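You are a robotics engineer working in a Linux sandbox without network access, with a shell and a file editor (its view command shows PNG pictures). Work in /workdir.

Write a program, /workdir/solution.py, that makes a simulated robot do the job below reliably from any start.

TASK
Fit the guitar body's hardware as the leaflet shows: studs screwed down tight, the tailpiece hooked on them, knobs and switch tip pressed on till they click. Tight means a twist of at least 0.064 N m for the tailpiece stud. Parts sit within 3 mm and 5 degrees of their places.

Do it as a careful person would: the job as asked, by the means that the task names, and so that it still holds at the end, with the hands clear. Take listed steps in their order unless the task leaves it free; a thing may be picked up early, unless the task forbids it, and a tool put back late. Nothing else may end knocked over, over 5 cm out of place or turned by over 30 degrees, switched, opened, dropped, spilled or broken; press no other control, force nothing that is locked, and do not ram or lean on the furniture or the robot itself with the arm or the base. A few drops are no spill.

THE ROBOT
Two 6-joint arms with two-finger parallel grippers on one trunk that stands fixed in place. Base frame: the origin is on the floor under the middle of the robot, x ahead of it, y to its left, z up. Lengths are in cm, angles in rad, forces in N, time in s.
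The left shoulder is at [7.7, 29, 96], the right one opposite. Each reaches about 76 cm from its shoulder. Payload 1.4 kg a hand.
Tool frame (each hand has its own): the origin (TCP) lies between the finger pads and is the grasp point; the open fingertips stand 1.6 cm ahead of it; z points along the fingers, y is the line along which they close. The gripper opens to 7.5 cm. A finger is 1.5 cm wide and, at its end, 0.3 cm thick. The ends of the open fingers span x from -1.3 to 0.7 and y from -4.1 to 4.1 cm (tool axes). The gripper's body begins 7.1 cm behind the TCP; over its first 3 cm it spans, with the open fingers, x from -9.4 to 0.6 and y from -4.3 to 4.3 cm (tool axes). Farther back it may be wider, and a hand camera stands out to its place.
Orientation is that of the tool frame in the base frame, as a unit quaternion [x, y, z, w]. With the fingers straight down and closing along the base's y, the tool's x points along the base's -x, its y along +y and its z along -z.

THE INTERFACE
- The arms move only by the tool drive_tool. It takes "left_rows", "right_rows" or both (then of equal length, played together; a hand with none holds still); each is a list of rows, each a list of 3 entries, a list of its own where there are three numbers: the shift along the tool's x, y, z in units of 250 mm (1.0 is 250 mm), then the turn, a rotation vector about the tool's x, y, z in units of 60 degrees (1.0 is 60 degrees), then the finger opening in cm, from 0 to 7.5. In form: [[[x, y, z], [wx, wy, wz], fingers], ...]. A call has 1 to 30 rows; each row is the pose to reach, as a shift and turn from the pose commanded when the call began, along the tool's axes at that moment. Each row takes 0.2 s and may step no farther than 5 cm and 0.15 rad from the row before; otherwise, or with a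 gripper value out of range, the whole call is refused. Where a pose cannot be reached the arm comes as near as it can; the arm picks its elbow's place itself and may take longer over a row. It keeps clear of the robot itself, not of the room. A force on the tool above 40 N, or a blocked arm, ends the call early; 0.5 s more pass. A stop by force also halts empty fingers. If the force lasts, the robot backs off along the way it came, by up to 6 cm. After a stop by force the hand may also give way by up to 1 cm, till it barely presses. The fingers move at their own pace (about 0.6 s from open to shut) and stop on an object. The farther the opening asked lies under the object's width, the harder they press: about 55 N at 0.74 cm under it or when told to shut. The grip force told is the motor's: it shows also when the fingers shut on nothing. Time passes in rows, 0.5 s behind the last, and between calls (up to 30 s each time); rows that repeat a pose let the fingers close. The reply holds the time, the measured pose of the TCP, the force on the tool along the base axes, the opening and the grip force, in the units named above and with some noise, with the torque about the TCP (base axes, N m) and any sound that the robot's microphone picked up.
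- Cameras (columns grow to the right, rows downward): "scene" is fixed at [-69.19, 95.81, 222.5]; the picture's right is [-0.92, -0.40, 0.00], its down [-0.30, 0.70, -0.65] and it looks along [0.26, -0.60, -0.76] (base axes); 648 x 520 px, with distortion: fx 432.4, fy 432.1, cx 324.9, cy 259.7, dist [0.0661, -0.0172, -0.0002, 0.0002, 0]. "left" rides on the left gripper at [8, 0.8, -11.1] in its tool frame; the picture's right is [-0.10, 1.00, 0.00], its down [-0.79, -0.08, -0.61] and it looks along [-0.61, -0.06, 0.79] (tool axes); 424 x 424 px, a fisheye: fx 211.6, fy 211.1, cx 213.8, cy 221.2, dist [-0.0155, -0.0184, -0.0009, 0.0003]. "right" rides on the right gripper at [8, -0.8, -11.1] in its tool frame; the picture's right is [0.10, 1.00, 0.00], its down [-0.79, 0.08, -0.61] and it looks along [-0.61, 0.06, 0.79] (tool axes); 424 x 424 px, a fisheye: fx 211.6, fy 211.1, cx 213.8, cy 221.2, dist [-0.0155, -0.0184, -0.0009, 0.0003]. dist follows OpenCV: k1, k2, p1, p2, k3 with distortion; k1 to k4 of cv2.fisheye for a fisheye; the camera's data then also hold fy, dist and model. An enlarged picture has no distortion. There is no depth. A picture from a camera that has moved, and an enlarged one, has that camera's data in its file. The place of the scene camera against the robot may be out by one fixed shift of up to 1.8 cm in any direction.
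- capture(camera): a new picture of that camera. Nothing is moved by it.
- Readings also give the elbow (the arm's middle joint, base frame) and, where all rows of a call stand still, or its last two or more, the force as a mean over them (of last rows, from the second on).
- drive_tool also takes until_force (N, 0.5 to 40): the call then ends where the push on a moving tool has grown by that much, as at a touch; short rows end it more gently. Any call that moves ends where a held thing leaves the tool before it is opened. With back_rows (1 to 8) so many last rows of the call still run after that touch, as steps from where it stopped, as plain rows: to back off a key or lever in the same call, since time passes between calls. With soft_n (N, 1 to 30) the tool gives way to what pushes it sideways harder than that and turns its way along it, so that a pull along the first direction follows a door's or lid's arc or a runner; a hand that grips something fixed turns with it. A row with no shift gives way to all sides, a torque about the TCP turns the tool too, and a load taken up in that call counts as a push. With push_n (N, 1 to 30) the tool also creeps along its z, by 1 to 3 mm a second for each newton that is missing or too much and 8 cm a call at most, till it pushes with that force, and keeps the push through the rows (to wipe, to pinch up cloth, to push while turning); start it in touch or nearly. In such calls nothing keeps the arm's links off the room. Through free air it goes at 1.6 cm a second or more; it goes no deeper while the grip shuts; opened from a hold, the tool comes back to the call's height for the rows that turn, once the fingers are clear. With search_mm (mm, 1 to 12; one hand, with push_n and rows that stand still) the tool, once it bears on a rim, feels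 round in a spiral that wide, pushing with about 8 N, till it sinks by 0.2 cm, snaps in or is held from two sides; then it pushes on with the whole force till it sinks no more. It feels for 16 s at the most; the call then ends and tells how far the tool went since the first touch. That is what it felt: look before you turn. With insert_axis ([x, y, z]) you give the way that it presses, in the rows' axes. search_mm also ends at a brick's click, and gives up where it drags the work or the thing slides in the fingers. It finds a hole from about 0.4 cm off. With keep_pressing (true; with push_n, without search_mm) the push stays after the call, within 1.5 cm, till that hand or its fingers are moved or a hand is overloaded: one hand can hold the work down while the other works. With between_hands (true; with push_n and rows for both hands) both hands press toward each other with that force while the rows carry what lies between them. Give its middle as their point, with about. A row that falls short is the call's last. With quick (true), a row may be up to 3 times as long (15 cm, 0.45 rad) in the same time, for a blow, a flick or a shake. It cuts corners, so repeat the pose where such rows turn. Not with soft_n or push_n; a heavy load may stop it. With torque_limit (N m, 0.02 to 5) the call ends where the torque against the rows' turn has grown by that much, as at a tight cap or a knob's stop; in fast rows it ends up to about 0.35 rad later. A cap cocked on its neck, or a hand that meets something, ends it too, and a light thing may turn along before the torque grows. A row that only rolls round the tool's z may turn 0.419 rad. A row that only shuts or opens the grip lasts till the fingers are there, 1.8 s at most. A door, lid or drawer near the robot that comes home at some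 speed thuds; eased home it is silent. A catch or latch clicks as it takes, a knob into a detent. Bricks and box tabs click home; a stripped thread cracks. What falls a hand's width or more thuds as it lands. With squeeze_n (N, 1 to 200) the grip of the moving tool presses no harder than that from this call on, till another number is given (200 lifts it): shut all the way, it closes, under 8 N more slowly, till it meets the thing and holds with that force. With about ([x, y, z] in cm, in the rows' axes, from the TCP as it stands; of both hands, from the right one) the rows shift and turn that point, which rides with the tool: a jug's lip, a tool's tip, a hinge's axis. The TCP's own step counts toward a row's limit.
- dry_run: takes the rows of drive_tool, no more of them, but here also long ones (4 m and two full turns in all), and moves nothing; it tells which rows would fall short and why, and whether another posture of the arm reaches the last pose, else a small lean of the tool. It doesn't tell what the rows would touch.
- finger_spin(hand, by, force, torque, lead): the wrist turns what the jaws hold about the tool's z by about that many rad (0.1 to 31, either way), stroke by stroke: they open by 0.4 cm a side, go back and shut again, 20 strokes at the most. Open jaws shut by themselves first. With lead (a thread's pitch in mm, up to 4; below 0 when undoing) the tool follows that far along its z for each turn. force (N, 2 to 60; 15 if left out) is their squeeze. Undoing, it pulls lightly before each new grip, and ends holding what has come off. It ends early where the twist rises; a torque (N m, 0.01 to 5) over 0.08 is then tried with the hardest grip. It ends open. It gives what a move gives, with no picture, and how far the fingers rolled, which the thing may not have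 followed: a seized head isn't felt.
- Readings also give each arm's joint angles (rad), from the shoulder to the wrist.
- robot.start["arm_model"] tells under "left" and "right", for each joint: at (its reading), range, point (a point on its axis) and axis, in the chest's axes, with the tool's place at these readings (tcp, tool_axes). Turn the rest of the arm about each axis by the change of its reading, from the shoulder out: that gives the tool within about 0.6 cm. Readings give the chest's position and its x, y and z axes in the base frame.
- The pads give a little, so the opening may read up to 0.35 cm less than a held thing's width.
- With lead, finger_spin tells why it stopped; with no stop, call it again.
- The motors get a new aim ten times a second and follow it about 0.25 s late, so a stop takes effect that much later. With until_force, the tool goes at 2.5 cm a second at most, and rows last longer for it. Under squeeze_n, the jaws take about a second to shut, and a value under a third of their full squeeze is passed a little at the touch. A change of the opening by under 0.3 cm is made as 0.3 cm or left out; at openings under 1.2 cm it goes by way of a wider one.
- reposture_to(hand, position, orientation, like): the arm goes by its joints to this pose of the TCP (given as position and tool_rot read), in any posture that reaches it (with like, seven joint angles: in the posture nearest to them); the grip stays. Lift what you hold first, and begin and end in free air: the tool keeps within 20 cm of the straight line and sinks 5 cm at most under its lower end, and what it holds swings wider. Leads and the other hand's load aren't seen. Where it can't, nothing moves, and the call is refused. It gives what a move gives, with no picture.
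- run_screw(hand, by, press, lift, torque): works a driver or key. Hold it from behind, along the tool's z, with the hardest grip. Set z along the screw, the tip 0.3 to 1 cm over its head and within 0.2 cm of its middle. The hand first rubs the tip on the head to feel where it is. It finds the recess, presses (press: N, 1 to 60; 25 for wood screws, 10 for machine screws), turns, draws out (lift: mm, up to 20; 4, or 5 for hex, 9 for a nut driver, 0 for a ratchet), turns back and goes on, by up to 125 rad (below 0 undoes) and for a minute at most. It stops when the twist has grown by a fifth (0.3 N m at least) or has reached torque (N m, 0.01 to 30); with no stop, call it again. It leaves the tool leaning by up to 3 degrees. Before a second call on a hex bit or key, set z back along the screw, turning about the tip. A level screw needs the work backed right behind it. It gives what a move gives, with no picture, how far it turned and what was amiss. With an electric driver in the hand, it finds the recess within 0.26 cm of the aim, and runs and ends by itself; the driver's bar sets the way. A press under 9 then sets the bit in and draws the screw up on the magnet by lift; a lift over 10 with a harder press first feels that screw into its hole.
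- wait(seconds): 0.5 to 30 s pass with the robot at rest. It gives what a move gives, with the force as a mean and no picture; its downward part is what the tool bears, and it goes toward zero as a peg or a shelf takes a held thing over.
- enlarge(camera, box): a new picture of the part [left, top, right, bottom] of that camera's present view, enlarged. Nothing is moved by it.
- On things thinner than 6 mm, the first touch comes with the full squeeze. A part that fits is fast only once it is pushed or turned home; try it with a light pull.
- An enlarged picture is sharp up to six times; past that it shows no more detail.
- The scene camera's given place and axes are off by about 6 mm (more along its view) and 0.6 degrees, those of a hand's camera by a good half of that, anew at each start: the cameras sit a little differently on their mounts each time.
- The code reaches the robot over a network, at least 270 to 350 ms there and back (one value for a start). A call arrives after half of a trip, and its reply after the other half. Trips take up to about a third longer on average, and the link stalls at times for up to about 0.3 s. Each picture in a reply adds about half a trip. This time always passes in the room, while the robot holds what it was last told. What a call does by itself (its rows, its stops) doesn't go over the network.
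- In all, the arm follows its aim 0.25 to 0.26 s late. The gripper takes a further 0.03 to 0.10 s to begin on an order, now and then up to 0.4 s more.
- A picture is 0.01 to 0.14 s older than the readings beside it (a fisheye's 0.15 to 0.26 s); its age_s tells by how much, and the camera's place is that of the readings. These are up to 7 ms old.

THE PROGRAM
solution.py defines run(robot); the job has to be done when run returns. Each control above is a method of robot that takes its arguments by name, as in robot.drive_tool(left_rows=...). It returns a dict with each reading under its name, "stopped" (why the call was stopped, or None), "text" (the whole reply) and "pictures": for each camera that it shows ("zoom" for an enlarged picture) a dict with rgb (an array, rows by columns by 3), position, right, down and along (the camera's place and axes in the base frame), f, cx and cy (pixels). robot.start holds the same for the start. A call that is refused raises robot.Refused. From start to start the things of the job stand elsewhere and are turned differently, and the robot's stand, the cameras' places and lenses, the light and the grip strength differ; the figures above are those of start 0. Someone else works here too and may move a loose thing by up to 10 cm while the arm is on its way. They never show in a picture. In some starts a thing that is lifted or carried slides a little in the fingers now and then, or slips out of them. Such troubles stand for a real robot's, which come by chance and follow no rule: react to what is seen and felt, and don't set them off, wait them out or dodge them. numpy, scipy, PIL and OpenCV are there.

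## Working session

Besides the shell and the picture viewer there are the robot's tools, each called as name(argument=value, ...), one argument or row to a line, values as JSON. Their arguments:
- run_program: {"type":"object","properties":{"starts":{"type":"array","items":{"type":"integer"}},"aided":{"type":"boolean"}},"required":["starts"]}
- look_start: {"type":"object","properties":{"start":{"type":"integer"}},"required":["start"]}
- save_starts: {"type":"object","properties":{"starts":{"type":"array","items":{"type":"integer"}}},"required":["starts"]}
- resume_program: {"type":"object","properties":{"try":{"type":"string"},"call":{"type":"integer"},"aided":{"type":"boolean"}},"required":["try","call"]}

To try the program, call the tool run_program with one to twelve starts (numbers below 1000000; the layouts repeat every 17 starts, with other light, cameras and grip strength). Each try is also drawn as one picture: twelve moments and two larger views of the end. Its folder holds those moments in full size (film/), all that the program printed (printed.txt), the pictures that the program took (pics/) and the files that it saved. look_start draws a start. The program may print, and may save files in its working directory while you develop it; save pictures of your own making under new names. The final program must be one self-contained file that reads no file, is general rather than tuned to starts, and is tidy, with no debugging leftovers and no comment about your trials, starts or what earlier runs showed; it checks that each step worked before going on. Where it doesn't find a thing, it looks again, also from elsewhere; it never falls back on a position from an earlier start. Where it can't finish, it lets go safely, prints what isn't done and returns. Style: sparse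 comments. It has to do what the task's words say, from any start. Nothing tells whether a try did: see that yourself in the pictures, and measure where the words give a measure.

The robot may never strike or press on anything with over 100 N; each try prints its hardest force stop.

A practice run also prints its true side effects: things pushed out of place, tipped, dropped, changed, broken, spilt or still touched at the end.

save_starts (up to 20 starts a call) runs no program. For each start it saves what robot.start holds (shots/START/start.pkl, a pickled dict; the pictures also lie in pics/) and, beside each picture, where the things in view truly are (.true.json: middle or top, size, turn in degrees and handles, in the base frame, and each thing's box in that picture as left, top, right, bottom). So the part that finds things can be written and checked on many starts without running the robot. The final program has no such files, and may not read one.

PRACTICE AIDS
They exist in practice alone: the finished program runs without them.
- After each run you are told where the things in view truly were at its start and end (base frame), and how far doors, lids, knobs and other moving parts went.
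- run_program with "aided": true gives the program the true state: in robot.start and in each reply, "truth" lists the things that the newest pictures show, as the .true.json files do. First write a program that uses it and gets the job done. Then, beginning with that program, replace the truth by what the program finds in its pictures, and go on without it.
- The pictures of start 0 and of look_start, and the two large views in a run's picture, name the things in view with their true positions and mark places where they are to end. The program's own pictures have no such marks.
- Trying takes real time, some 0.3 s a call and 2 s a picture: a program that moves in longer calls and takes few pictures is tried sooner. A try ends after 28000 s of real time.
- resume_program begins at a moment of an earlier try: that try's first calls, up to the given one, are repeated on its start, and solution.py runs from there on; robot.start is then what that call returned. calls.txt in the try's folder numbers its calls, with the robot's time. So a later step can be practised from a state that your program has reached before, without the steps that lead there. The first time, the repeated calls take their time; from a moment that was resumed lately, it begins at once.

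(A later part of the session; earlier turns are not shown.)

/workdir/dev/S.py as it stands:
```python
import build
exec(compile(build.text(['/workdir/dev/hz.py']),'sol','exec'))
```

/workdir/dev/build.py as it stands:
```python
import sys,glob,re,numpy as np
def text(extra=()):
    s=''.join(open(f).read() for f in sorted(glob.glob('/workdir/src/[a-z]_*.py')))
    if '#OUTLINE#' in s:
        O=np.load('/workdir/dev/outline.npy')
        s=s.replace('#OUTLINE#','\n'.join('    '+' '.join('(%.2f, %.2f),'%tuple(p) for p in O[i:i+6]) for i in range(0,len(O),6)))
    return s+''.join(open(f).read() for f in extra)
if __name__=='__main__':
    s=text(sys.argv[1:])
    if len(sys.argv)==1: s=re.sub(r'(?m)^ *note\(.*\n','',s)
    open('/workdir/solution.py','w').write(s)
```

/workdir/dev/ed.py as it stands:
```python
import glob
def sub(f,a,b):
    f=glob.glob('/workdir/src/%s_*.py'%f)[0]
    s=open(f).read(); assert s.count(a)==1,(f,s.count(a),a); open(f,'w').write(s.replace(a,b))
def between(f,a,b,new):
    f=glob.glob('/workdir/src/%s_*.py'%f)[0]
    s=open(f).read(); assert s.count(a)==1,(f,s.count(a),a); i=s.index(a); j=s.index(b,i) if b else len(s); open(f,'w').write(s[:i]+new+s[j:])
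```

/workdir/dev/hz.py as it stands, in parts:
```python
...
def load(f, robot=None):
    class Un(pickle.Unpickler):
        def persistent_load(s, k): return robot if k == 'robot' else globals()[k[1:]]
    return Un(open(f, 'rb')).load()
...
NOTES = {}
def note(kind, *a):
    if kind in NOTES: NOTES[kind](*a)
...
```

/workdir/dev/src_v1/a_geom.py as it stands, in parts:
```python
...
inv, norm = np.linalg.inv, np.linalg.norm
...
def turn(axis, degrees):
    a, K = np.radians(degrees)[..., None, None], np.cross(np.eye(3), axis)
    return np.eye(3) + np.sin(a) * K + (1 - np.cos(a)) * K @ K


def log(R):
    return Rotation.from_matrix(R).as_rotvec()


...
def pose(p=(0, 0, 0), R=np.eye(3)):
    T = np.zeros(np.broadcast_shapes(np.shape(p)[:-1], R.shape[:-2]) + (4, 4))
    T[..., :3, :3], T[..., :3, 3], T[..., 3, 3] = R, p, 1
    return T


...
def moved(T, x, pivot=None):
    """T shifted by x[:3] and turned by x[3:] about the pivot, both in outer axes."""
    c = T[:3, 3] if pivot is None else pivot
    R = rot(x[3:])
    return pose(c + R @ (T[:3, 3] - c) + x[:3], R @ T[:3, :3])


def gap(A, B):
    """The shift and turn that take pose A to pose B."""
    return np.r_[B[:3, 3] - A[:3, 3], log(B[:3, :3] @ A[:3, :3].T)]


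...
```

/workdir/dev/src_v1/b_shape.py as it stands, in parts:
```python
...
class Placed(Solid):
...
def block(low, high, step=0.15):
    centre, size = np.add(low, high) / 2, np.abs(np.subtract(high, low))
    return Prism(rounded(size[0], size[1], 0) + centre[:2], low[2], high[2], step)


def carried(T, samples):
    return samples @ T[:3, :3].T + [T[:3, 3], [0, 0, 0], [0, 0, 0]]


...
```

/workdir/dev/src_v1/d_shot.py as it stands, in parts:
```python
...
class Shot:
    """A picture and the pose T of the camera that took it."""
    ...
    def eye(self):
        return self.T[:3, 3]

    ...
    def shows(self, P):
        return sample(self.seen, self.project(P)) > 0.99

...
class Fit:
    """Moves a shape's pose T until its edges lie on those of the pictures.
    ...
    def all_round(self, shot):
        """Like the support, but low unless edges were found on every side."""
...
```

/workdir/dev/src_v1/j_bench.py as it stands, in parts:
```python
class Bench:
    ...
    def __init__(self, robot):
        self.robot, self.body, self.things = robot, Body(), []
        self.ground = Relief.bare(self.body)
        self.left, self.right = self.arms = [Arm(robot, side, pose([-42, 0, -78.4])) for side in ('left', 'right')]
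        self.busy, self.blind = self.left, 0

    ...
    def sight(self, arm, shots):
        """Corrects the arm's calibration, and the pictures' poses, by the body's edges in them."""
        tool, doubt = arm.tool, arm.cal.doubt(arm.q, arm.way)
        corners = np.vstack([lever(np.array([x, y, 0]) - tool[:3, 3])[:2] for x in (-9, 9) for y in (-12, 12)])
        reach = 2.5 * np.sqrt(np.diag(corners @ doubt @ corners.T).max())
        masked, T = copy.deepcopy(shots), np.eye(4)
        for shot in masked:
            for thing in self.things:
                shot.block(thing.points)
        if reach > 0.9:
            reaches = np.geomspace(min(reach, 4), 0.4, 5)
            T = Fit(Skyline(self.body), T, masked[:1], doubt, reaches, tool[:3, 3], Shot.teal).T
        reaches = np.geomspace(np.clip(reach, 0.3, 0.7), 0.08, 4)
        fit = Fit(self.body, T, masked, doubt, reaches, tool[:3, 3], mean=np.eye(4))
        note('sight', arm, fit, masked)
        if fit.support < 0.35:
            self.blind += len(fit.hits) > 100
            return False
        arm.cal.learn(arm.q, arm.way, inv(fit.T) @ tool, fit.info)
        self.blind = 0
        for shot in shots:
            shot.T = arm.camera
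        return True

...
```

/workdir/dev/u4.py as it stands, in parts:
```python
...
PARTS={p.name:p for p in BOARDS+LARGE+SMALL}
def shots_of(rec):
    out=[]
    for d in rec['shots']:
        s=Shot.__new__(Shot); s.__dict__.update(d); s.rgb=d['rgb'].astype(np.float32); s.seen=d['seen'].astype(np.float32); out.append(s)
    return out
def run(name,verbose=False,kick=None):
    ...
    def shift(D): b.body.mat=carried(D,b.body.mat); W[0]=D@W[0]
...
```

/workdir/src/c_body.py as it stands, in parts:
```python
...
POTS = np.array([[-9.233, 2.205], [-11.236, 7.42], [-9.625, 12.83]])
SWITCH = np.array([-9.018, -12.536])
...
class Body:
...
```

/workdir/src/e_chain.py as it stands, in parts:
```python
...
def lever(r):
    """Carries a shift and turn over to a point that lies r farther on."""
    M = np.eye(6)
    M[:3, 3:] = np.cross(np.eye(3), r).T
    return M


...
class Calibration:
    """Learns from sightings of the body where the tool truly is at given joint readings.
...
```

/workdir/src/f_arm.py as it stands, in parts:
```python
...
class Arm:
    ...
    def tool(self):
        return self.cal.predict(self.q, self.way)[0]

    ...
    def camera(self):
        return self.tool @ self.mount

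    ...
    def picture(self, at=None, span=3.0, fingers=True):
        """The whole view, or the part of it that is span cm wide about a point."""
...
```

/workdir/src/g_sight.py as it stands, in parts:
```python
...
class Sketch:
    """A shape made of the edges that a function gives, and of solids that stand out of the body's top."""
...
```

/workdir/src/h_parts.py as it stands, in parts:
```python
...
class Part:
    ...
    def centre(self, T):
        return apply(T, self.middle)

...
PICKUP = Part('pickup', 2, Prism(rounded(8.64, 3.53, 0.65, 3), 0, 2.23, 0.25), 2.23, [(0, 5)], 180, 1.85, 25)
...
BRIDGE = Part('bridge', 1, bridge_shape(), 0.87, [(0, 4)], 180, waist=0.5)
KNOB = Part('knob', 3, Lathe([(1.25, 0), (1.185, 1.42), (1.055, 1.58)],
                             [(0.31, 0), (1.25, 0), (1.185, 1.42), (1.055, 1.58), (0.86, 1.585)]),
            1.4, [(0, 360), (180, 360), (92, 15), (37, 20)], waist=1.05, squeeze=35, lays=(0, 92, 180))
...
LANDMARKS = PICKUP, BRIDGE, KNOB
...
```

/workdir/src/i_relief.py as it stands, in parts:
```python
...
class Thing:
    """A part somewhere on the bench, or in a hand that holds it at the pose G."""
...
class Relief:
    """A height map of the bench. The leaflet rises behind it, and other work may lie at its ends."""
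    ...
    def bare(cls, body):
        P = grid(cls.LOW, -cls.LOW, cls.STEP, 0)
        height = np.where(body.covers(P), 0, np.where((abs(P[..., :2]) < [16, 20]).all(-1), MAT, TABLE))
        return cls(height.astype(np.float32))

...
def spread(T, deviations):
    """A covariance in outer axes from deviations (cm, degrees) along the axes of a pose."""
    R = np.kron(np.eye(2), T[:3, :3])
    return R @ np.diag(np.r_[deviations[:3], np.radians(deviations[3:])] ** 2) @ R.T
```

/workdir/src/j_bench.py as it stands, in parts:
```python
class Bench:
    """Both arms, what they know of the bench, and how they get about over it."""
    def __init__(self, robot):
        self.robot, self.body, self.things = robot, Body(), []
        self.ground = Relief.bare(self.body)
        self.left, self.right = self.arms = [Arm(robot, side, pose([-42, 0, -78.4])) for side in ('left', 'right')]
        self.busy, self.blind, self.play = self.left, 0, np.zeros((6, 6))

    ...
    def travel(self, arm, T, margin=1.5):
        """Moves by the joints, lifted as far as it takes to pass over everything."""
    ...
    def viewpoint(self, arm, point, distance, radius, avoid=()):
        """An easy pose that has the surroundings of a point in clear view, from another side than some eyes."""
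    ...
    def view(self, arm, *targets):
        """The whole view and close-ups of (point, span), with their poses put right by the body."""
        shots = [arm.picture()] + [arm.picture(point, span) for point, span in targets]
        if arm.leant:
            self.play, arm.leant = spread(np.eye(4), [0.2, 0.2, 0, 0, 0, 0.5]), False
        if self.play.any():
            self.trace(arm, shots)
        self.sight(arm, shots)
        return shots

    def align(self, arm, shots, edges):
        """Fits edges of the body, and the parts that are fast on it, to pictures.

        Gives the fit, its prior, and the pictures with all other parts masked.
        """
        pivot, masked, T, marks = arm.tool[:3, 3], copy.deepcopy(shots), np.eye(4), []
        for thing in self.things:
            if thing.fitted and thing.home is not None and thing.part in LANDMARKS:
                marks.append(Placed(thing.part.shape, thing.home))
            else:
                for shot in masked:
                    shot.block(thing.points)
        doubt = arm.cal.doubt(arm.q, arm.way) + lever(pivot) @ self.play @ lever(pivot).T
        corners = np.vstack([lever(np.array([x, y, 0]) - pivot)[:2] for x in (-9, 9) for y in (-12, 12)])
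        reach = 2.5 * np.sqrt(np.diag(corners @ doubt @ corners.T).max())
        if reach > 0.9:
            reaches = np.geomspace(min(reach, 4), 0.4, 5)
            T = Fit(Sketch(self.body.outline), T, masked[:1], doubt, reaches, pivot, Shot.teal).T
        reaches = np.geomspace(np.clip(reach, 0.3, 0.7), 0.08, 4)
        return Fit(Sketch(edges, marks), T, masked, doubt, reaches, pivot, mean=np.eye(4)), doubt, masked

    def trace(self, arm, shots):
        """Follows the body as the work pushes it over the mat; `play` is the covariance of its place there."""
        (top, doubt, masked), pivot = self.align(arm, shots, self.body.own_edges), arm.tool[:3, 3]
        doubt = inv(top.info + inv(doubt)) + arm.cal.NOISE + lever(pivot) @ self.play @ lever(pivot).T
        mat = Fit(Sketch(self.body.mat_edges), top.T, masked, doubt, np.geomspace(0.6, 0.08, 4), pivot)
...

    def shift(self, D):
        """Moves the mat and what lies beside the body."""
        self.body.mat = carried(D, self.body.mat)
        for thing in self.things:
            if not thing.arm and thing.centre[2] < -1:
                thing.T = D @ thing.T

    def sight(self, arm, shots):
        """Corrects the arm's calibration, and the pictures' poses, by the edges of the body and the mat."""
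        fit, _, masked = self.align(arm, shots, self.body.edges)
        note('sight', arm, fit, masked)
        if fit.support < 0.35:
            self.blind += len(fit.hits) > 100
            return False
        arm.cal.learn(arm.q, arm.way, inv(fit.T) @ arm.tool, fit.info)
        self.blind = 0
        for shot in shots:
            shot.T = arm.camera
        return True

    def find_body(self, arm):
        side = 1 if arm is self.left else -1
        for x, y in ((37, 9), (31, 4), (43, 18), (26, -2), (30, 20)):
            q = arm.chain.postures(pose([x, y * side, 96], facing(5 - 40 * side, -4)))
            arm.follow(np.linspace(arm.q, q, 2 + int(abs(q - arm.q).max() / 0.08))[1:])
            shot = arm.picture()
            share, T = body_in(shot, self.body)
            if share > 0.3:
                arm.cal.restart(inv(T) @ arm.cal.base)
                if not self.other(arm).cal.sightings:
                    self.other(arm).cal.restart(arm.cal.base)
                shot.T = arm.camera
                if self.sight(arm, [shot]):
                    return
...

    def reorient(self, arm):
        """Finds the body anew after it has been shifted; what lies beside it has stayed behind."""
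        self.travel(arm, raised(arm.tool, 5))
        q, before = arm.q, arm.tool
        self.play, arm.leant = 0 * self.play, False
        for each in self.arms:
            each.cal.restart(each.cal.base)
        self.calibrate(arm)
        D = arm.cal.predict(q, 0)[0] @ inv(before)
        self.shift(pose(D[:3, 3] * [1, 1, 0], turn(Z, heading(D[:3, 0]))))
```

```bash
cd /workdir/dev; export PYTHONPATH=$PYTHONPATH:.; cat > u5.py <<'E'
from u4 import *
import u4
for r in '062 064 065 066 067 068 069'.split():
    d=sorted(__import__('glob').glob('/workdir/runs/%s*'%r))[0]; st,L=pickle.load(open(d+'/log.pkl','rb'))
    seq=[(i,t['centre'],t['yaw']) for i,(n,k,x) in enumerate(L) for t in x.get('truth',[]) if t['name']=='guitar body' and 'centre' in t]
    ch=[seq[0]]+[b for a,b in zip(seq,seq[1:]) if a[1:]!=b[1:]]
    print(r,ch[:12])
run('066',True)
E
python3 u5.py
```

```text
062 [(2, [49.5, 8.0, 77.3], -90.0), (205, [49.5, 8.0, 77.2], -90.0), (206, [49.5, 8.0, 77.3], -90.0), (394, [49.5, 8.1, 77.3], -90.0), (551, [49.5, 8.0, 77.3], -90.0), (609, [49.5, 8.0, 77.2], -90.0), (611, [49.5, 8.0, 77.3], -90.0), (666, [49.5, 8.0, 77.2], -90.0), (667, [49.5, 8.0, 77.3], -90.0), (670, [49.5, 8.0, 77.2], -90.0), (674, [49.5, 8.0, 77.3], -90.0), (727, [49.5, 8.0, 77.2], -90.0)]
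064 [(0, [39.5, 8.0, 77.3], -90.0), (108, [39.5, 8.0, 77.2], -90.0), (109, [39.5, 8.0, 77.3], -90.0), (494, [39.5, 8.0, 77.2], -90.0), (495, [39.5, 8.0, 77.3], -90.0), (541, [39.5, 8.0, 77.2], -90.0), (544, [39.5, 8.0, 77.3], -90.0), (596, [39.5, 8.0, 77.2], -90.0), (600, [39.5, 8.0, 77.3], -90.0), (655, [39.5, 8.0, 77.2], -90.0), (658, [39.5, 8.0, 77.3], -90.0), (680, [39.5, 8.0, 77.2], -90.0)]
065 [(0, [44.5, 13.0, 77.3], -90.0), (120, [44.5, 13.0, 77.2], -90.0), (121, [44.5, 13.0, 77.3], -90.0), (524, [44.5, 13.0, 77.2], -90.0), (525, [44.5, 13.0, 77.3], -90.0), (578, [44.5, 13.0, 77.2], -90.0), (579, [44.5, 13.0, 77.3], -90.0), (582, [44.5, 13.0, 77.2], -90.0), (586, [44.5, 13.0, 77.3], -90.0), (641, [44.5, 13.0, 77.2], -90.0), (644, [44.5, 13.0, 77.3], -90.0), (898, [44.5, 13.0, 77.2], -90.0)]
066 [(2, [34.5, 13.0, 77.3], -90.0), (170, [34.5, 13.0, 77.2], -90.0), (171, [34.5, 13.0, 77.3], -90.0), (327, [34.5, 13.0, 77.2], -90.0), (329, [34.5, 13.0, 77.3], -90.0), (367, [34.5, 13.0, 77.2], -90.0), (368, [34.5, 13.0, 77.3], -90.0), (520, [34.5, 13.0, 77.2], -90.0), (521, [34.5, 13.0, 77.3], -90.0), (548, [34.5, 13.0, 77.2], -90.0), (549, [34.5, 13.0, 77.3], -90.0), (615, [34.5, 13.0, 77.2], -90.0)]
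067 [(0, [39.5, -2.0, 77.3], -90.0), (267, [39.5, -2.0, 77.2], -90.0), (268, [39.5, -2.0, 77.3], -90.0), (554, [39.5, -2.0, 77.2], -90.0), (555, [39.5, -2.0, 77.3], -90.0), (599, [39.5, -2.0, 77.2], -90.0), (600, [39.5, -2.0, 77.3], -90.0), (603, [39.5, -2.0, 77.2], -90.0), (606, [39.5, -2.0, 77.3], -90.0), (656, [39.5, -2.0, 77.2], -90.0), (657, [39.5, -2.0, 77.3], -90.0), (660, [39.5, -2.0, 77.2], -90.0)]
068 [(0, [34.5, 3.0, 77.3], -90.0), (187, [34.5, 3.0, 77.2], -90.0), (188, [34.5, 3.0, 77.3], -90.0), (607, [34.5, 3.0, 77.2], -90.0), (610, [34.5, 3.0, 77.3], -90.0), (659, [34.5, 3.0, 77.2], -90.0), (663, [34.5, 3.0, 77.3], -90.0), (716, [34.5, 3.0, 77.2], -90.0), (720, [34.5, 3.0, 77.3], -90.0), (760, [34.5, 3.0, 77.2], -90.0), (761, [34.5, 3.0, 77.3], -90.0), (802, [34.5, 3.0, 77.2], -90.0)]
069 [(2, [39.5, 13.0, 77.3], -90.0), (149, [39.5, 13.0, 77.2], -90.0), (150, [39.5, 13.0, 77.3], -90.0), (643, [39.5, 13.0, 77.2], -90.0), (644, [39.5, 13.0, 77.3], -90.0), (647, [39.5, 13.0, 77.2], -90.0), (651, [39.5, 13.0, 77.3], -90.0), (701, [39.5, 13.0, 77.2], -90.0), (702, [39.5, 13.0, 77.3], -90.0), (705, [39.5, 13.0, 77.2], -90.0), (709, [39.5, 13.0, 77.3], -90.0), (770, [39.5, 13.0, 77.2], -90.0)]
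 121 r* top 0.68/297 mat 0.63/ 9 [-0. -0.] 0.01 e 0.00 
 125 r  top 0.66/359 mat 0.64/16 [0. 0.] -0.05 e 0.01 
 128 r  top 0.86/ 25 mat 0.98/38 [0.03 0.  ] -0.03 e 0.03 
 133 l  top 0.44/ 51 mat 0.39/16 [0.03 0.  ] -0.03 e 0.03 
 147 l  top 0.62/437 mat 0.00/ 0 [0.03 0.  ] -0.03 e 0.03 
 154 l  top 0.60/424 mat 0.00/ 0 [0.03 0.  ] -0.03 e 0.03 
 174 l* top 0.62/354 mat 0.00/ 0 [0.03 0.  ] -0.03 e 0.03 
 178 l  top 0.63/428 mat 0.00/ 0 [0.03 0.  ] -0.03 e 0.03 
 181 l  top 0.66/111 mat 0.42/ 5 [0.03 0.  ] -0.03 e 0.03 
 185 l  top 0.12/346 mat 0.58/ 8 [0.03 0.  ] -0.03 e 0.03 
 198 l  top 0.56/291 mat 0.66/ 8 [0.03 0.06] 0.05 e 0.07 
 207 l  top 0.78/ 84 mat 0.00/ 0 [0.03 0.06] 0.05 e 0.07 
 211 l  top 0.51/242 mat 0.99/12 [0.01 0.07] 0.06 e 0.08 
 222 l  top 0.71/479 mat 0.97/34 [-0.    0.05] 0.08 e 0.06 
 226 l  top 0.72/443 mat 0.97/31 [0.   0.03] 0.08 e 0.04 
 240 l* top 0.73/414 mat 0.98/29 [-0.   -0.06] 0.09 e 0.08 
 246 l  top 0.74/296 mat 0.50/ 6 [-0.   -0.06] 0.09 e 0.08 
 302 l* top 0.72/285 mat 0.99/19 [ 0.01 -0.05] 0.34 e 0.14 
 306 l  top 0.52/328 mat 0.93/45 [-0.02  0.01] 0.12 e 0.05 
 311 l  top 0.90/ 17 mat 0.48/ 6 [-0.02  0.01] 0.12 e 0.05 
 325 l  top 0.67/213 mat 0.98/16 [-0.   -0.01] 0.12 e 0.04 
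 334 l  top 0.74/339 mat 0.95/23 [ 0.01 -0.02] 0.15 e 0.07 
 338 l  top 0.54/356 mat 0.00/ 0 [ 0.01 -0.02] 0.15 e 0.07 
 350 l  top 0.70/456 mat 0.98/39 [ 0.01 -0.03] 0.14 e 0.06 
 354 l  top 0.72/422 mat 0.98/33 [ 0.   -0.04] 0.12 e 0.06 
 371 l* top 0.73/413 mat 0.99/33 [-0.   -0.06] 0.03 e 0.07 
 377 l  top 0.77/313 mat 0.58/ 7 [-0.   -0.06] 0.03 e 0.07 
 433 l* top 0.76/281 mat 0.96/21 [ 0.01 -0.06] -0.02 e 0.06 
 437 l  top 0.76/ 20 mat 0.95/49 [-0.01  0.03] 0.03 e 0.03 
 441 l  top 0.83/ 32 mat 0.94/26 [-0.01  0.06] 0.06 e 0.07 
 451 l  top 0.69/474 mat 0.00/ 0 [-0.01  0.06] 0.06 e 0.07 
 456 l  top 0.69/404 mat 0.00/ 0 [-0.01  0.06] 0.06 e 0.07 
 476 l* top 0.72/404 mat 0.00/ 0 [-0.01  0.06] 0.06 e 0.07 
 480 l  top 0.69/471 mat 0.00/ 0 [-0.01  0.06] 0.06 e 0.07 
 483 l  top 0.71/ 72 mat 0.97/42 [-0.06  0.13] 0.07 e 0.15 
 487 l  top 0.77/ 20 mat 0.94/15 [-0.06  0.15] 0.07 e 0.17 
 499 l  top 0.74/347 mat 0.00/ 0 [-0.06  0.15] 0.07 e 0.17 
 505 l  top 0.74/319 mat 0.00/ 0 [-0.06  0.15] 0.07 e 0.17 
 524 l* top 0.72/281 mat 0.00/ 0 [-0.06  0.15] 0.07 e 0.17 
 528 l  top 0.72/307 mat 0.00/ 0 [-0.06  0.15] 0.07 e 0.17 
 532 r  top 0.90/ 33 mat 0.96/32 [-0.06 -0.07] -0.03 e 0.09 
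 536 r  top 0.73/ 12 mat 0.99/16 [ 0.   -0.06] -0.03 e 0.06 
 546 r  top 0.52/274 mat 0.00/ 0 [ 0.   -0.06] -0.03 e 0.06 
 557 l  top 0.71/245 mat 0.97/21 [ 0.01 -0.04] -0.08 e 0.05 
 561 l  top 0.61/291 mat 0.00/ 0 [ 0.01 -0.04] -0.08 e 0.05 
 573 l  top 0.68/482 mat 0.97/37 [-0.01 -0.03] 0.00 e 0.03 
 580 l  top 0.82/ 80 mat 0.98/14 [-0.01 -0.01] 0.03 e 0.03 
 584 l  top 0.67/254 mat 0.94/30 [-0.01 -0.01] 0.03 e 0.03 
 596 l  top 0.63/252 mat 0.98/34 [-0.01 -0.01] 0.05 e 0.03 
 599 l  top 0.66/232 mat 0.98/34 [-0.01 -0.01] 0.06 e 0.03 
 615 l* top 0.68/179 mat 0.98/33 [ 0.   -0.05] 0.13 e 0.08 
 623 l* top 0.66/231 mat 0.98/34 [-0.   -0.03] 0.09 e 0.05 
 627 r  top 0.91/ 19 mat 0.97/40 [-0.01 -0.08] 0.07 e 0.09 
 631 r  top 0.53/159 mat 0.91/44 [-0.02 -0.13] 0.06 e 0.14 
 642 r  top 0.63/220 mat 0.00/ 0 [-0.02 -0.13] 0.06 e 0.14 
 649 r  top 0.57/223 mat 0.00/ 0 [-0.02 -0.13] 0.06 e 0.14 
 673 r* top 0.57/176 mat 0.00/ 0 [-0.02 -0.13] 0.06 e 0.14 
 682 r* top 0.54/182 mat 0.00/ 0 [-0.02 -0.13] 0.06 e 0.14 
 685 r  top 0.46/287 mat 0.92/28 [ 0.03 -0.27] 0.38 e 0.35 
 689 r  top 0.56/257 mat 0.89/17 [ 0.1  -0.39] 0.41 e 0.49 
 701 r  top 0.38/177 mat 0.00/ 0 [ 0.1  -0.39] 0.41 e 0.49 
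 706 r  top 0.59/173 mat 0.00/ 0 [ 0.1  -0.39] 0.41 e 0.49 
 724 r* top 0.65/165 mat 0.00/ 0 [ 0.1  -0.39] 0.41 e 0.49 
 734 r* top 0.61/196 mat 0.00/ 0 [ 0.1  -0.39] 0.41 e 0.49 
 738 r  top 0.57/124 mat 0.98/45 [ 0.02 -0.29] -0.05 e 0.30 
 742 r  top 0.00/  0 mat 0.00/ 0 [ 0.02 -0.29] -0.05 e 0.30 
 753 r  top 0.46/240 mat 0.93/20 [-0.12 -0.25] 0.32 e 0.36 
 762 l  top 0.64/241 mat 0.96/17 [-0.06 -0.26] 0.23 e 0.32 
 767 r  top 0.56/241 mat 0.96/19 [-0.05 -0.26] 0.18 e 0.31 
 780 r  top 0.65/387 mat 0.95/43 [-0.05 -0.07] 0.17 e 0.14 
 791 r* top 0.78/ 77 mat 0.99/20 [-0.08 -0.02] 0.19 e 0.13 
 796 r  top 0.70/ 91 mat 0.96/61 [-0.04  0.01] 0.14 e 0.07 
 810 r  top 0.61/319 mat 0.97/61 [-0.03  0.02] 0.14 e 0.07 
 815 r  top 0.62/297 mat 0.98/57 [-0.03  0.02] 0.11 e 0.06 
 829 r* top 0.61/244 mat 0.98/55 [-0.04  0.02] 0.11 e 0.06 
 836 r* top 0.60/281 mat 0.97/59 [-0.03  0.01] 0.03 e 0.04 
 838 r  top 0.60/342 mat 0.93/49 [-0.01 -0.02] 0.01 e 0.02 
 843 r  top 0.59/480 mat 0.98/37 [ 0.02 -0.01] -0.02 e 0.02 
```

```bash
cd /workdir/dev; export PYTHONPATH=$PYTHONPATH:.; cat > u6.py <<'E'
from u4 import *
import S
GO={'knob':[np.r_[p,.31] for p in POTS],'switch tip':[np.r_[SWITCH,.76]]}
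res={}
for r in '062 064 065 066 067 068 069'.split():
    R=pickle.load(open('/tmp/sight_%s.pkl'%r,'rb'))
    b=Bench.__new__(Bench); b.body=Body(); b.play=np.zeros((6,6)); b.ground=Relief.bare(b.body); mat0=b.body.mat.copy()
    for rec in R:
        c=[(n,T) for n,T,f,h,held in rec['things'] if n in GO and f and h is None and not held]
        if not c or len(rec['shots'])<2: continue
        part=PARTS[c[0][0]]; goal=pose(min(GO[part.name],key=lambda g:norm(g-c[0][1][:3,3])))
        if norm(goal[:2,3]-c[0][1][:2,3])>1: continue
        line=''
        for sh in (0,1):
          D=pose([.15,.1,0],turn(Z,-.6)) if sh else np.eye(4)
          b.body.mat=carried(D,mat0)
          for L in ((),(PICKUP,BRIDGE,KNOB)):
            S.LANDMARKS=L; b.things=[]
            for n,T,fitted,home,held in rec['things']:
                t=Thing(PARTS[n],T); t.fitted,t.home=fitted,home; b.things.append(t)
            shots=shots_of(rec)
            for s in shots: s.T=D@s.T
            arm=types.SimpleNamespace(tool=D@rec['tool'],cal=types.SimpleNamespace(doubt=lambda *a:rec['doubt']),q=0,way=0)
            fit=b.align(arm,shots,b.body.edges)[0]
            close=shots[1]; close.T=inv(fit.T)@close.T
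            f=max((Fit(part.shape,pose([x,y,0])@goal,[close],[.3,.3,.003,.003,.003,.003],np.geomspace(.3,.05,5)) for x in (-.25,0,.25) for y in (-.25,0,.25)),key=lambda f:f.all_round(close))
            e=(f.T-goal)[:2,3]; line+=' | %.2f %.2f %s'%(fit.support,f.all_round(close),np.round(e,2)); res.setdefault((sh,len(L)),[]).append(norm(e))
        print(r,rec['n'],rec['side'][0],part.name[:4],line)
for k,v in res.items(): print(k,np.round(np.percentile(v,[50,80,90]),3))
E
python3 u6.py
```

```text
062 679 r knob  | 0.84 0.72 [0.09 0.09] | 0.73 0.73 [0.06 0.05] | 0.69 0.71 [0.17 0.4 ] | 0.66 0.63 [0.12 0.03]
062 736 r knob  | 0.81 0.72 [0.07 0.09] | 0.59 0.73 [0.03 0.09] | 0.64 0.67 [0.33 0.45] | 0.46 0.73 [0.25 0.22]
062 794 r knob  | 0.77 0.59 [0.12 0.27] | 0.58 0.73 [0.02 0.06] | 0.69 0.70 [0.26 0.4 ] | 0.43 0.71 [0.27 0.14]
062 876 r swit  | 0.83 0.73 [ 0.02 -0.02] | 0.66 0.72 [ 0.02 -0.01] | 0.75 0.71 [ 0.02 -0.01] | 0.62 0.69 [0.02 0.02]
064 549 r knob  | 0.65 0.72 [ 0.01 -0.  ] | 0.61 0.73 [ 0.02 -0.02] | 0.49 0.71 [0.18 0.23] | 0.47 0.72 [0.14 0.15]
064 605 r knob  | 0.80 0.67 [0.04 0.05] | 0.52 0.66 [0.02 0.04] | 0.62 0.60 [0.22 0.41] | 0.39 0.62 [0.23 0.15]
064 664 r knob  | 0.38 0.62 [-0.31  0.3 ] | 0.37 0.51 [-0.15  0.05] | 0.58 0.73 [0.19 0.42] | 0.34 0.65 [0.01 0.25]
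064 674 l knob  | 0.91 0.68 [ 0.09 -0.01] | 0.70 0.70 [-0.01  0.09] | 0.73 0.71 [0.37 0.18] | 0.45 0.71 [0.33 0.15]
064 690 l knob  | 0.86 0.70 [ 0.07 -0.  ] | 0.68 0.69 [-0.02  0.09] | 0.68 0.70 [0.37 0.17] | 0.45 0.71 [0.32 0.14]
064 789 r swit  | 0.83 0.69 [0.01 0.01] | 0.59 0.70 [0.01 0.01] | 0.71 0.69 [-0.01  0.03] | 0.48 0.67 [-0.03  0.05]
065 591 r knob  | 0.85 0.72 [0.07 0.05] | 0.75 0.75 [0.04 0.05] | 0.66 0.75 [0.17 0.37] | 0.65 0.74 [0.04 0.08]
065 650 r knob  | 0.80 0.75 [0.05 0.08] | 0.64 0.79 [0.02 0.05] | 0.70 0.50 [0.06 0.21] | 0.58 0.79 [0.01 0.07]
065 707 r knob  | 0.81 0.79 [-0.02  0.11] | 0.60 0.77 [-0.03  0.04] | 0.67 0.79 [0.08 0.28] | 0.61 0.76 [ 0.   -0.01]
065 905 l swit  | 0.68 0.75 [-0.02 -0.01] | 0.62 0.74 [-0.02 -0.01] | 0.64 0.77 [-0.01  0.  ] | 0.61 0.77 [-0.    0.02]
066 623 l knob  | 0.80 0.73 [ 0.04 -0.01] | 0.71 0.73 [ 0.04 -0.01] | 0.52 0.71 [0.22 0.3 ] | 0.48 0.71 [0.24 0.26]
066 682 r knob  | 0.70 0.72 [-0.13  0.14] | 0.54 0.70 [-0.08  0.06] | 0.42 0.60 [-0.01  0.42] | 0.37 0.73 [-0.07  0.22]
066 734 r knob  | 0.63 0.76 [-0.05  0.18] | 0.62 0.80 [-0.03  0.03] | 0.65 0.66 [0.06 0.35] | 0.57 0.77 [-0.01  0.1 ]
066 836 r swit  | 0.80 0.67 [-0.    0.01] | 0.65 0.65 [-0.01  0.02] | 0.73 0.58 [-0.05  0.02] | 0.57 0.56 [-0.06  0.03]
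067 611 r knob  | 0.73 0.80 [ 0. -0.] | 0.71 0.81 [ 0.01 -0.01] | 0.53 0.75 [0.13 0.19] | 0.50 0.77 [0.11 0.18]
067 668 r knob  | 0.78 0.77 [0.04 0.02] | 0.76 0.77 [0.04 0.02] | 0.57 0.78 [0.27 0.3 ] | 0.57 0.79 [0.25 0.36]
067 717 r knob  | 0.92 0.80 [0.08 0.11] | 0.48 0.68 [0.15 0.13] | 0.78 0.81 [0.37 0.3 ] | 0.45 0.79 [0.35 0.21]
067 796 r swit  | 0.83 0.75 [-0.02  0.01] | 0.66 0.74 [-0.02  0.01] | 0.67 0.68 [-0.05  0.03] | 0.53 0.65 [-0.07  0.02]
068 615 r knob  | 0.88 0.64 [-0.03  0.05] | 0.62 0.67 [-0.03  0.03] | 0.75 0.69 [0.15 0.3 ] | 0.62 0.76 [0.04 0.04]
068 668 r knob  | 0.79 0.72 [-0.06  0.09] | 0.56 0.69 [-0.02  0.07] | 0.56 0.73 [0.13 0.2 ] | 0.41 0.73 [0.18 0.17]
068 725 r knob  | 0.73 0.69 [-0.03 -0.01] | 0.57 0.69 [-0.01  0.07] | 0.61 0.70 [0.16 0.24] | 0.43 0.66 [0.21 0.26]
068 809 r swit  | 0.86 0.67 [0.01 0.02] | 0.62 0.67 [0.01 0.02] | 0.70 0.67 [-0.01  0.03] | 0.54 0.64 [-0.03  0.03]
069 656 r knob  | 0.80 0.74 [0.01 0.09] | 0.64 0.73 [0.02 0.04] | 0.66 0.73 [0.16 0.44] | 0.54 0.66 [0.1  0.05]
069 714 r knob  | 0.81 0.70 [0.02 0.05] | 0.57 0.72 [0.01 0.06] | 0.68 0.44 [0.02 0.15] | 0.53 0.72 [0.01 0.07]
069 779 r knob  | 0.87 0.70 [-0.03  0.17] | 0.55 0.72 [-0.02  0.06] | 0.68 0.67 [0.11 0.4 ] | 0.37 0.54 [0.2  0.35]
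069 876 l swit  | 0.72 0.74 [-0.03 -0.01] | 0.65 0.74 [-0.02 -0.01] | 0.62 0.76 [-0.02  0.01] | 0.60 0.76 [-0.02  0.01]
(0, 0) [0.069 0.128 0.186]
(0, 3) [0.048 0.082 0.094]
(1, 0) [0.345 0.441 0.469]
(1, 3) [0.166 0.339 0.363]
```

```bash
cd /workdir/dev; export PYTHONPATH=$PYTHONPATH:.; cp src_v1/f_arm.py ../src/f_arm.py; cat > /tmp/p.py <<'E'
from ed import *
sub('j','self.busy, self.blind, self.play = self.left, 0, np.zeros((6, 6))','self.busy, self.blind = self.left, 0')
between('j','''        if arm.leant:
''','''        note('sight', arm''','''        self.sight(arm, shots)
        return shots

    def landmarks(self, shots):
        """The parts that are fast on the body and plain to see, and the pictures with all other parts masked."""
        marks, masked = [], copy.deepcopy(shots)
        for thing in self.things:
            if thing.part in LANDMARKS and thing.fitted and thing.home is not None:
                marks.append(Placed(thing.part.shape, thing.home))
            else:
                for shot in masked:
                    shot.block(thing.points)
        return marks, masked

    def align(self, shape, shots, doubt, pivot, mean=np.eye(4)):
        """Fits edges of the body to pictures, from as far off as the doubt about its pose allows."""
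        corners = np.vstack([lever(np.array([x, y, 0]) - pivot)[:2] for x in (-9, 9) for y in (-12, 12)])
        T, reach = mean, 2.5 * np.sqrt(np.diag(corners @ doubt @ corners.T).max())
        if reach > 0.9:
            reaches = np.geomspace(min(reach, 4), 0.4, 5)
            T = Fit(Sketch(self.body.outline), T, shots[:1], doubt, reaches, pivot, Shot.teal).T
        return Fit(shape, T, shots, doubt, np.geomspace(np.clip(reach, 0.3, 0.7), 0.08, 4), pivot, mean=mean)

    def sight(self, arm, shots):
        """Corrects the arm's calibration, and the pictures' poses, by the edges of the body and the mat."""
        tool, (marks, masked) = arm.tool, self.landmarks(shots)
        fit = self.align(Sketch(self.body.edges, marks), masked, arm.cal.doubt(arm.q, arm.way), tool[:3, 3])
''')
sub('j','inv(fit.T) @ arm.tool, fit.info)','inv(fit.T) @ tool, fit.info)')
sub('j','''        self.play, arm.leant = 0 * self.play, False
''','')
sub('j','''    def reorient(self, arm):
        """Finds the body anew after it has been shifted; what lies beside it has stayed behind."""''','''    def shift(self, D):
        """Moves the mat and what lies beside the body, which stay behind when the body is pushed."""
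        self.body.mat = carried(D, self.body.mat)
        for thing in self.things:
            if not thing.arm and thing.centre[2] < -1:
                thing.T = D @ thing.T

    def slippage(self, arm, shot):
        """The shift and turn of the body over the mat that a picture shows."""
        pivot, (marks, masked), doubt = arm.tool[:3, 3], self.landmarks([shot]), arm.cal.doubt(arm.q, arm.way)
        mat = Fit(Sketch(self.body.mat_edges), np.eye(4), masked, doubt, np.geomspace(0.5, 0.08, 4), pivot)
        play = spread(np.eye(4), [0.5, 0.5, 0, 0, 0, 1.5]) @ lever(pivot).T
        doubt = inv(mat.info + inv(doubt)) + arm.cal.NOISE + lever(pivot) @ play
        top = self.align(Sketch(self.body.own_edges, marks), masked, doubt, pivot, mat.T)
        note('trace', self, top, mat, play @ inv(doubt) @ top.x)
        return play @ inv(doubt) @ top.x * (top.support > 0.4)

    def trace(self, arm):
        """Looks from above whether the work has pushed the body, and makes up for it."""
        eyes = []
        for _ in range(3):
            self.travel(arm, self.viewpoint(arm, np.zeros(3), 30, 14, eyes))
            eyes.append(arm.camera[:3, 3])
            slip = self.slippage(arm, arm.picture())
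            if norm(slip[:2]) + 14 * abs(slip[5]) < 0.15:
                return
            D = inv(moved(np.eye(4), slip))
            self.shift(D)
            for each in self.arms:
                each.cal.shift(D)

    def reorient(self, arm):
        """Finds the body anew after it has been lost from sight."""''')
E
python3 /tmp/p.py
cat > u7.py <<'E'
from u4 import *
import S
sup=[];rows=[]
for r in '062 064 065 066 067 068 069'.split():
    R=pickle.load(open('/tmp/sight_%s.pkl'%r,'rb'))
    b=Bench.__new__(Bench); b.body=Body(); mat0=b.body.mat.copy(); last=[]
    S.NOTES['trace']=lambda s,top,mat,d: last.append((top.support,len(top.hits),mat.support,len(mat.hits)))
    for rec in R[10:]:
        def setup(D):
            b.body.mat=carried(D,mat0); b.things=[]
            for n,T,fitted,home,held in rec['things']:
                t=Thing(PARTS[n],D@T if held or T[2,3]<-1.5 else T); t.fitted,t.home=fitted,home; b.things.append(t)
            shots=shots_of(rec)
            for s in shots: s.T=D@s.T
            return shots,types.SimpleNamespace(tool=D@rec['tool'],cal=types.SimpleNamespace(doubt=lambda *a:rec['doubt'],NOISE=Calibration.NOISE),q=0,way=0)
        shots,arm=setup(np.eye(4))
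        m,masked=b.landmarks(shots); f=b.align(Sketch(b.body.edges,m),masked,rec['doubt'],arm.tool[:3,3])
        sup.append((f.support,len(f.hits),len(m)))
        eye=shots[0].eye
        if eye[2]>17 and norm(eye[:2])<22:
            s0=b.slippage(arm,shots[0]); l0=last[-1]; line=''
            for D in (pose([.15,.1,0],turn(Z,-.6)),pose([-.5,.6,0],turn(Z,2)),pose([1.2,-.4,0],turn(Z,-3))):
                shots,arm=setup(D); s=b.slippage(arm,shots[0]); e=gap(np.eye(4),D@inv(moved(np.eye(4),s))); line+=' | %.2f %.2f'%(last[-1][0],norm(e[:2])+14*abs(e[5]))
            print(r,rec['n'],rec['side'][0],np.round(eye),len(m),'top %.2f/%3d mat %.2f/%2d'%l0,'%.2f'%(norm(s0[:2])+14*abs(s0[5])),line)
sup=np.array(sup); big=sup[sup[:,1]>100]
print(np.sort(big[big[:,2]>0,0])[:25].round(2),len(big))
E
python3 u7.py
```

```text
062 77 r [-17. -11.  23.] 0 top 0.73/308 mat 0.98/46 0.10  | 0.74 0.10 | 0.73 0.05 | 0.73 0.13
062 83 l [11. 17. 21.] 0 top 0.72/135 mat 0.97/44 0.12  | 0.73 0.11 | 0.73 0.10 | 0.73 0.10
062 85 l [-16.  11.  23.] 0 top 0.74/393 mat 0.98/34 0.05  | 0.73 0.05 | 0.73 0.08 | 0.74 0.06
062 174 l [-7. 10. 19.] 1 top 0.71/360 mat 0.97/30 0.07  | 0.71 0.07 | 0.71 0.02 | 0.70 0.08
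062 393 l [-4. 11. 17.] 2 top 0.76/433 mat 0.98/36 0.08  | 0.76 0.08 | 0.75 0.04 | 0.74 0.10
062 474 l [-1.  7. 27.] 2 top 0.78/410 mat 0.99/39 0.11  | 0.78 0.11 | 0.74 0.07 | 0.72 0.13
062 478 l [-6. -0. 25.] 2 top 0.73/404 mat 0.98/40 0.07  | 0.74 0.08 | 0.73 0.04 | 0.71 0.12
062 482 l [ 6.  7. 20.] 2 top 0.72/ 80 mat 0.97/16 0.11  | 0.72 0.10 | 0.58 0.08 | 0.57 0.11
062 879 r [-8. -5. 22.] 6 top 0.54/520 mat 0.96/29 0.14  | 0.53 0.15 | 0.52 0.10 | 0.53 0.16
062 884 r [-9.  1. 22.] 6 top 0.57/457 mat 0.96/29 0.16  | 0.57 0.16 | 0.57 0.12 | 0.55 0.16
064 42 r [-11.  -5.  18.] 0 top 0.60/368 mat 0.03/21 0.93  | 0.60 0.89 | 0.61 1.03 | 0.61 0.34
064 50 r [-15.  -7.  18.] 0 top 0.69/187 mat 0.97/48 0.08  | 0.68 0.09 | 0.69 0.07 | 0.69 0.10
064 194 l [ 4. 11. 17.] 2 top 0.68/443 mat 0.98/32 0.09  | 0.69 0.09 | 0.69 0.05 | 0.68 0.13
064 316 l [-4. 11. 17.] 2 top 0.68/426 mat 0.99/36 0.07  | 0.69 0.07 | 0.68 0.03 | 0.66 0.09
064 522 r [-14.   5.  18.] 3 top 0.57/216 mat 0.98/42 0.06  | 0.57 0.05 | 0.56 0.06 | 0.57 0.06
064 725 r [-8. -4. 17.] 6 top 0.52/447 mat 0.97/29 0.07  | 0.52 0.07 | 0.52 0.09 | 0.51 0.07
064 791 r [-3. -8. 23.] 6 top 0.48/348 mat 0.93/50 0.06  | 0.48 0.05 | 0.48 0.09 | 0.48 0.06
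064 796 r [-10.   1.  23.] 6 top 0.44/484 mat 0.99/33 0.08  | 0.44 0.07 | 0.44 0.09 | 0.44 0.10
064 807 l [-1.  3. 19.] 5 top 0.64/401 mat 0.98/26 0.14  | 0.64 0.14 | 0.63 0.15 | 0.59 0.10
065 227 l [ 3. 10. 18.] 2 top 0.72/409 mat 0.98/30 0.08  | 0.72 0.08 | 0.72 0.07 | 0.72 0.10
065 230 l [ 3. 10. 17.] 2 top 0.67/385 mat 0.99/26 0.05  | 0.67 0.05 | 0.67 0.05 | 0.67 0.06
065 356 l [-4. 11. 18.] 2 top 0.64/443 mat 0.99/37 0.06  | 0.64 0.07 | 0.64 0.05 | 0.62 0.08
065 803 l [-2. 16. 17.] 6 top 0.56/497 mat 0.99/30 0.12  | 0.56 0.12 | 0.55 0.10 | 0.55 0.13
065 907 l [-2. -6. 24.] 6 top 0.47/416 mat 0.84/38 0.07  | 0.48 0.09 | 0.47 0.07 | 0.48 0.12
065 912 l [-4.  7. 24.] 6 top 0.55/519 mat 0.97/33 0.21  | 0.55 0.21 | 0.55 0.18 | 0.54 0.19
066 49 r [-15.  -7.  17.] 0 top 0.81/196 mat 0.97/49 0.04  | 0.81 0.04 | 0.81 0.04 | 0.81 0.05
066 72 r [ 11. -17.  21.] 0 top 0.73/160 mat 0.98/47 0.06  | 0.73 0.07 | 0.73 0.07 | 0.73 0.05
066 222 l [ 4. 11. 17.] 2 top 0.71/470 mat 0.98/34 0.06  | 0.71 0.05 | 0.71 0.05 | 0.71 0.08
066 350 l [-4. 11. 17.] 2 top 0.70/456 mat 0.98/39 0.07  | 0.71 0.07 | 0.71 0.06 | 0.71 0.07
066 780 r [  7. -13.  17.] 6 top 0.65/384 mat 0.98/42 0.10  | 0.65 0.09 | 0.64 0.11 | 0.64 0.04
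066 838 r [-3. -8. 23.] 6 top 0.61/345 mat 0.94/49 0.03  | 0.60 0.03 | 0.59 0.06 | 0.61 0.06
066 843 r [-10.   1.  23.] 6 top 0.58/481 mat 0.99/39 0.03  | 0.58 0.03 | 0.58 0.03 | 0.57 0.06
067 41 r [-11.  -5.  18.] 0 top 0.68/403 mat 0.98/21 0.11  | 0.69 0.11 | 0.69 0.40 | 0.69 0.33
067 49 r [-14.  -7.  18.] 0 top 0.76/201 mat 0.97/48 0.04  | 0.76 0.04 | 0.76 0.04 | 0.77 0.06
067 85 r [-15. -13.  23.] 0 top 0.76/315 mat 0.98/43 0.03  | 0.76 0.03 | 0.76 0.02 | 0.76 0.07
067 88 l [-17.  13.  22.] 0 top 0.59/239 mat 0.98/41 0.08  | 0.59 0.08 | 0.59 0.03 | 0.59 0.11
067 90 l [11. 17. 21.] 0 top 0.67/114 mat 0.98/49 0.04  | 0.68 0.04 | 0.69 0.03 | 0.69 0.04
067 248 l [ 4. 11. 17.] 2 top 0.79/410 mat 0.99/29 0.03  | 0.78 0.02 | 0.79 0.05 | 0.78 0.04
067 584 r [-14.   3.  18.] 3 top 0.76/130 mat 0.98/41 0.07  | 0.76 0.07 | 0.76 0.10 | 0.76 0.06
067 589 r [-14.   3.  17.] 3 top 0.72/131 mat 0.98/41 0.04  | 0.72 0.04 | 0.70 0.06 | 0.72 0.03
067 611 r [-14.   3.  18.] 3 top 0.66/169 mat 0.99/41 0.04  | 0.66 0.04 | 0.64 0.06 | 0.66 0.03
067 631 r [-16.   9.  18.] 4 top 0.72/ 52 mat 0.98/44 0.38  | 0.71 0.40 | 0.71 0.13 | 0.69 0.41
067 668 r [-15.   9.  18.] 4 top 0.64/ 75 mat 0.99/44 0.06  | 0.64 0.06 | 0.64 0.09 | 0.54 0.05
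067 798 r [-5.  1. 22.] 6 top 0.71/320 mat 0.98/37 0.05  | 0.71 0.05 | 0.72 0.09 | 0.71 0.04
067 803 r [-3.  4. 24.] 6 top 0.58/452 mat 0.97/38 0.02  | 0.58 0.02 | 0.58 0.04 | 0.57 0.03
067 813 r [ 0.  3. 20.] 5 top 0.71/279 mat 0.97/26 0.04  | 0.71 0.04 | 0.69 0.05 | 0.67 0.06
068 44 r [-11.  -5.  18.] 0 top 0.64/380 mat 0.10/19 1.06  | 0.64 1.01 | 0.64 0.70 | 0.64 1.00
068 52 r [-15.  -7.  17.] 0 top 0.72/201 mat 0.94/49 0.06  | 0.72 0.07 | 0.73 0.06 | 0.72 0.06
068 74 l [17. 10. 23.] 0 top 0.65/ 93 mat 0.98/39 0.28  | 0.64 0.27 | 0.65 0.32 | 0.62 0.50
068 84 l [  9. -14.  21.] 0 top 0.62/281 mat 0.95/35 0.08  | 0.62 0.08 | 0.62 0.10 | 0.61 0.06
068 242 l [ 5. 10. 18.] 2 top 0.69/475 mat 0.99/31 0.09  | 0.69 0.09 | 0.69 0.08 | 0.69 0.11
068 247 l [ 4. 11. 17.] 2 top 0.69/418 mat 0.98/29 0.08  | 0.70 0.08 | 0.70 0.07 | 0.69 0.09
068 329 l [ 1.  9. 27.] 2 top 0.67/441 mat 0.96/36 0.06  | 0.68 0.07 | 0.67 0.05 | 0.65 0.09
068 334 l [-1. -8. 27.] 2 top 0.63/451 mat 0.89/46 0.10  | 0.64 0.10 | 0.64 0.06 | 0.63 0.15
068 385 l [-3. 10. 18.] 2 top 0.68/429 mat 0.99/32 0.07  | 0.67 0.07 | 0.67 0.03 | 0.68 0.09
068 388 l [-3. 10. 17.] 2 top 0.67/425 mat 0.99/32 0.06  | 0.67 0.06 | 0.67 0.04 | 0.67 0.07
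068 811 r [-13.   2.  19.] 6 top 0.66/354 mat 0.96/22 0.10  | 0.66 0.11 | 0.66 0.10 | 0.64 0.17
068 816 r [-4.  7. 24.] 6 top 0.57/504 mat 0.97/35 0.10  | 0.57 0.10 | 0.56 0.10 | 0.56 0.12
068 827 l [-0.  3. 20.] 5 top 0.60/393 mat 0.98/27 0.12  | 0.60 0.12 | 0.59 0.12 | 0.57 0.14
069 76 r [ 11. -17.  21.] 0 top 0.64/ 64 mat 0.98/51 0.27  | 0.63 0.26 | 0.65 0.11 | 0.64 0.34
069 92 l [16.  8. 22.] 0 top 0.57/203 mat 0.96/25 0.13  | 0.57 0.13 | 0.56 0.15 | 0.56 0.15
069 94 l [-16.  11.  23.] 0 top 0.51/241 mat 0.99/35 0.00  | 0.51 0.00 | 0.51 0.07 | 0.51 0.03
069 159 r [  1. -12.  26.] 1 top 0.66/352 mat 0.96/58 0.09  | 0.66 0.09 | 0.65 0.09 | 0.65 0.09
069 163 l [-0.  7. 27.] 1 top 0.62/501 mat 0.99/40 0.09  | 0.62 0.09 | 0.62 0.05 | 0.62 0.11
069 166 l [-13.  -2.  21.] 1 top 0.68/122 mat 0.97/29 0.10  | 0.68 0.10 | 0.67 0.13 | 0.68 0.12
069 170 l [11. -2. 20.] 1 top 0.65/185 mat 0.97/27 0.09  | 0.65 0.10 | 0.65 0.09 | 0.65 0.15
069 279 l [ 4. 11. 17.] 2 top 0.72/455 mat 0.98/33 0.06  | 0.72 0.06 | 0.72 0.04 | 0.73 0.10
069 409 l [-5. 11. 17.] 2 top 0.72/428 mat 0.98/28 0.09  | 0.73 0.09 | 0.72 0.12 | 0.70 0.09
069 878 l [-1.  1. 21.] 6 top 0.67/336 mat 0.99/37 0.10  | 0.67 0.10 | 0.67 0.07 | 0.66 0.15
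069 883 l [-4.  7. 24.] 5 top 0.58/423 mat 0.99/35 0.19  | 0.58 0.19 | 0.57 0.15 | 0.56 0.22
069 893 l [-0. -1. 19.] 4 top 0.65/273 mat 0.98/34 0.04  | 0.66 0.04 | 0.61 0.03 | 0.60 0.06
069 896 l [-0.  4. 20.] 5 top 0.64/362 mat 0.97/27 0.05  | 0.65 0.06 | 0.62 0.09 | 0.60 0.08
069 899 l [ 0. 13. 18.] 5 top 0.65/330 mat 0.99/31 0.06  | 0.65 0.05 | 0.63 0.05 | 0.61 0.09
[0.13 0.37 0.4  0.41 0.42 0.42 0.43 0.44 0.45 0.46 0.46 0.46 0.46 0.46 0.47 0.47 0.47 0.47 0.47 0.47 0.48 0.49 0.5  0.5  0.5 ] 540
```

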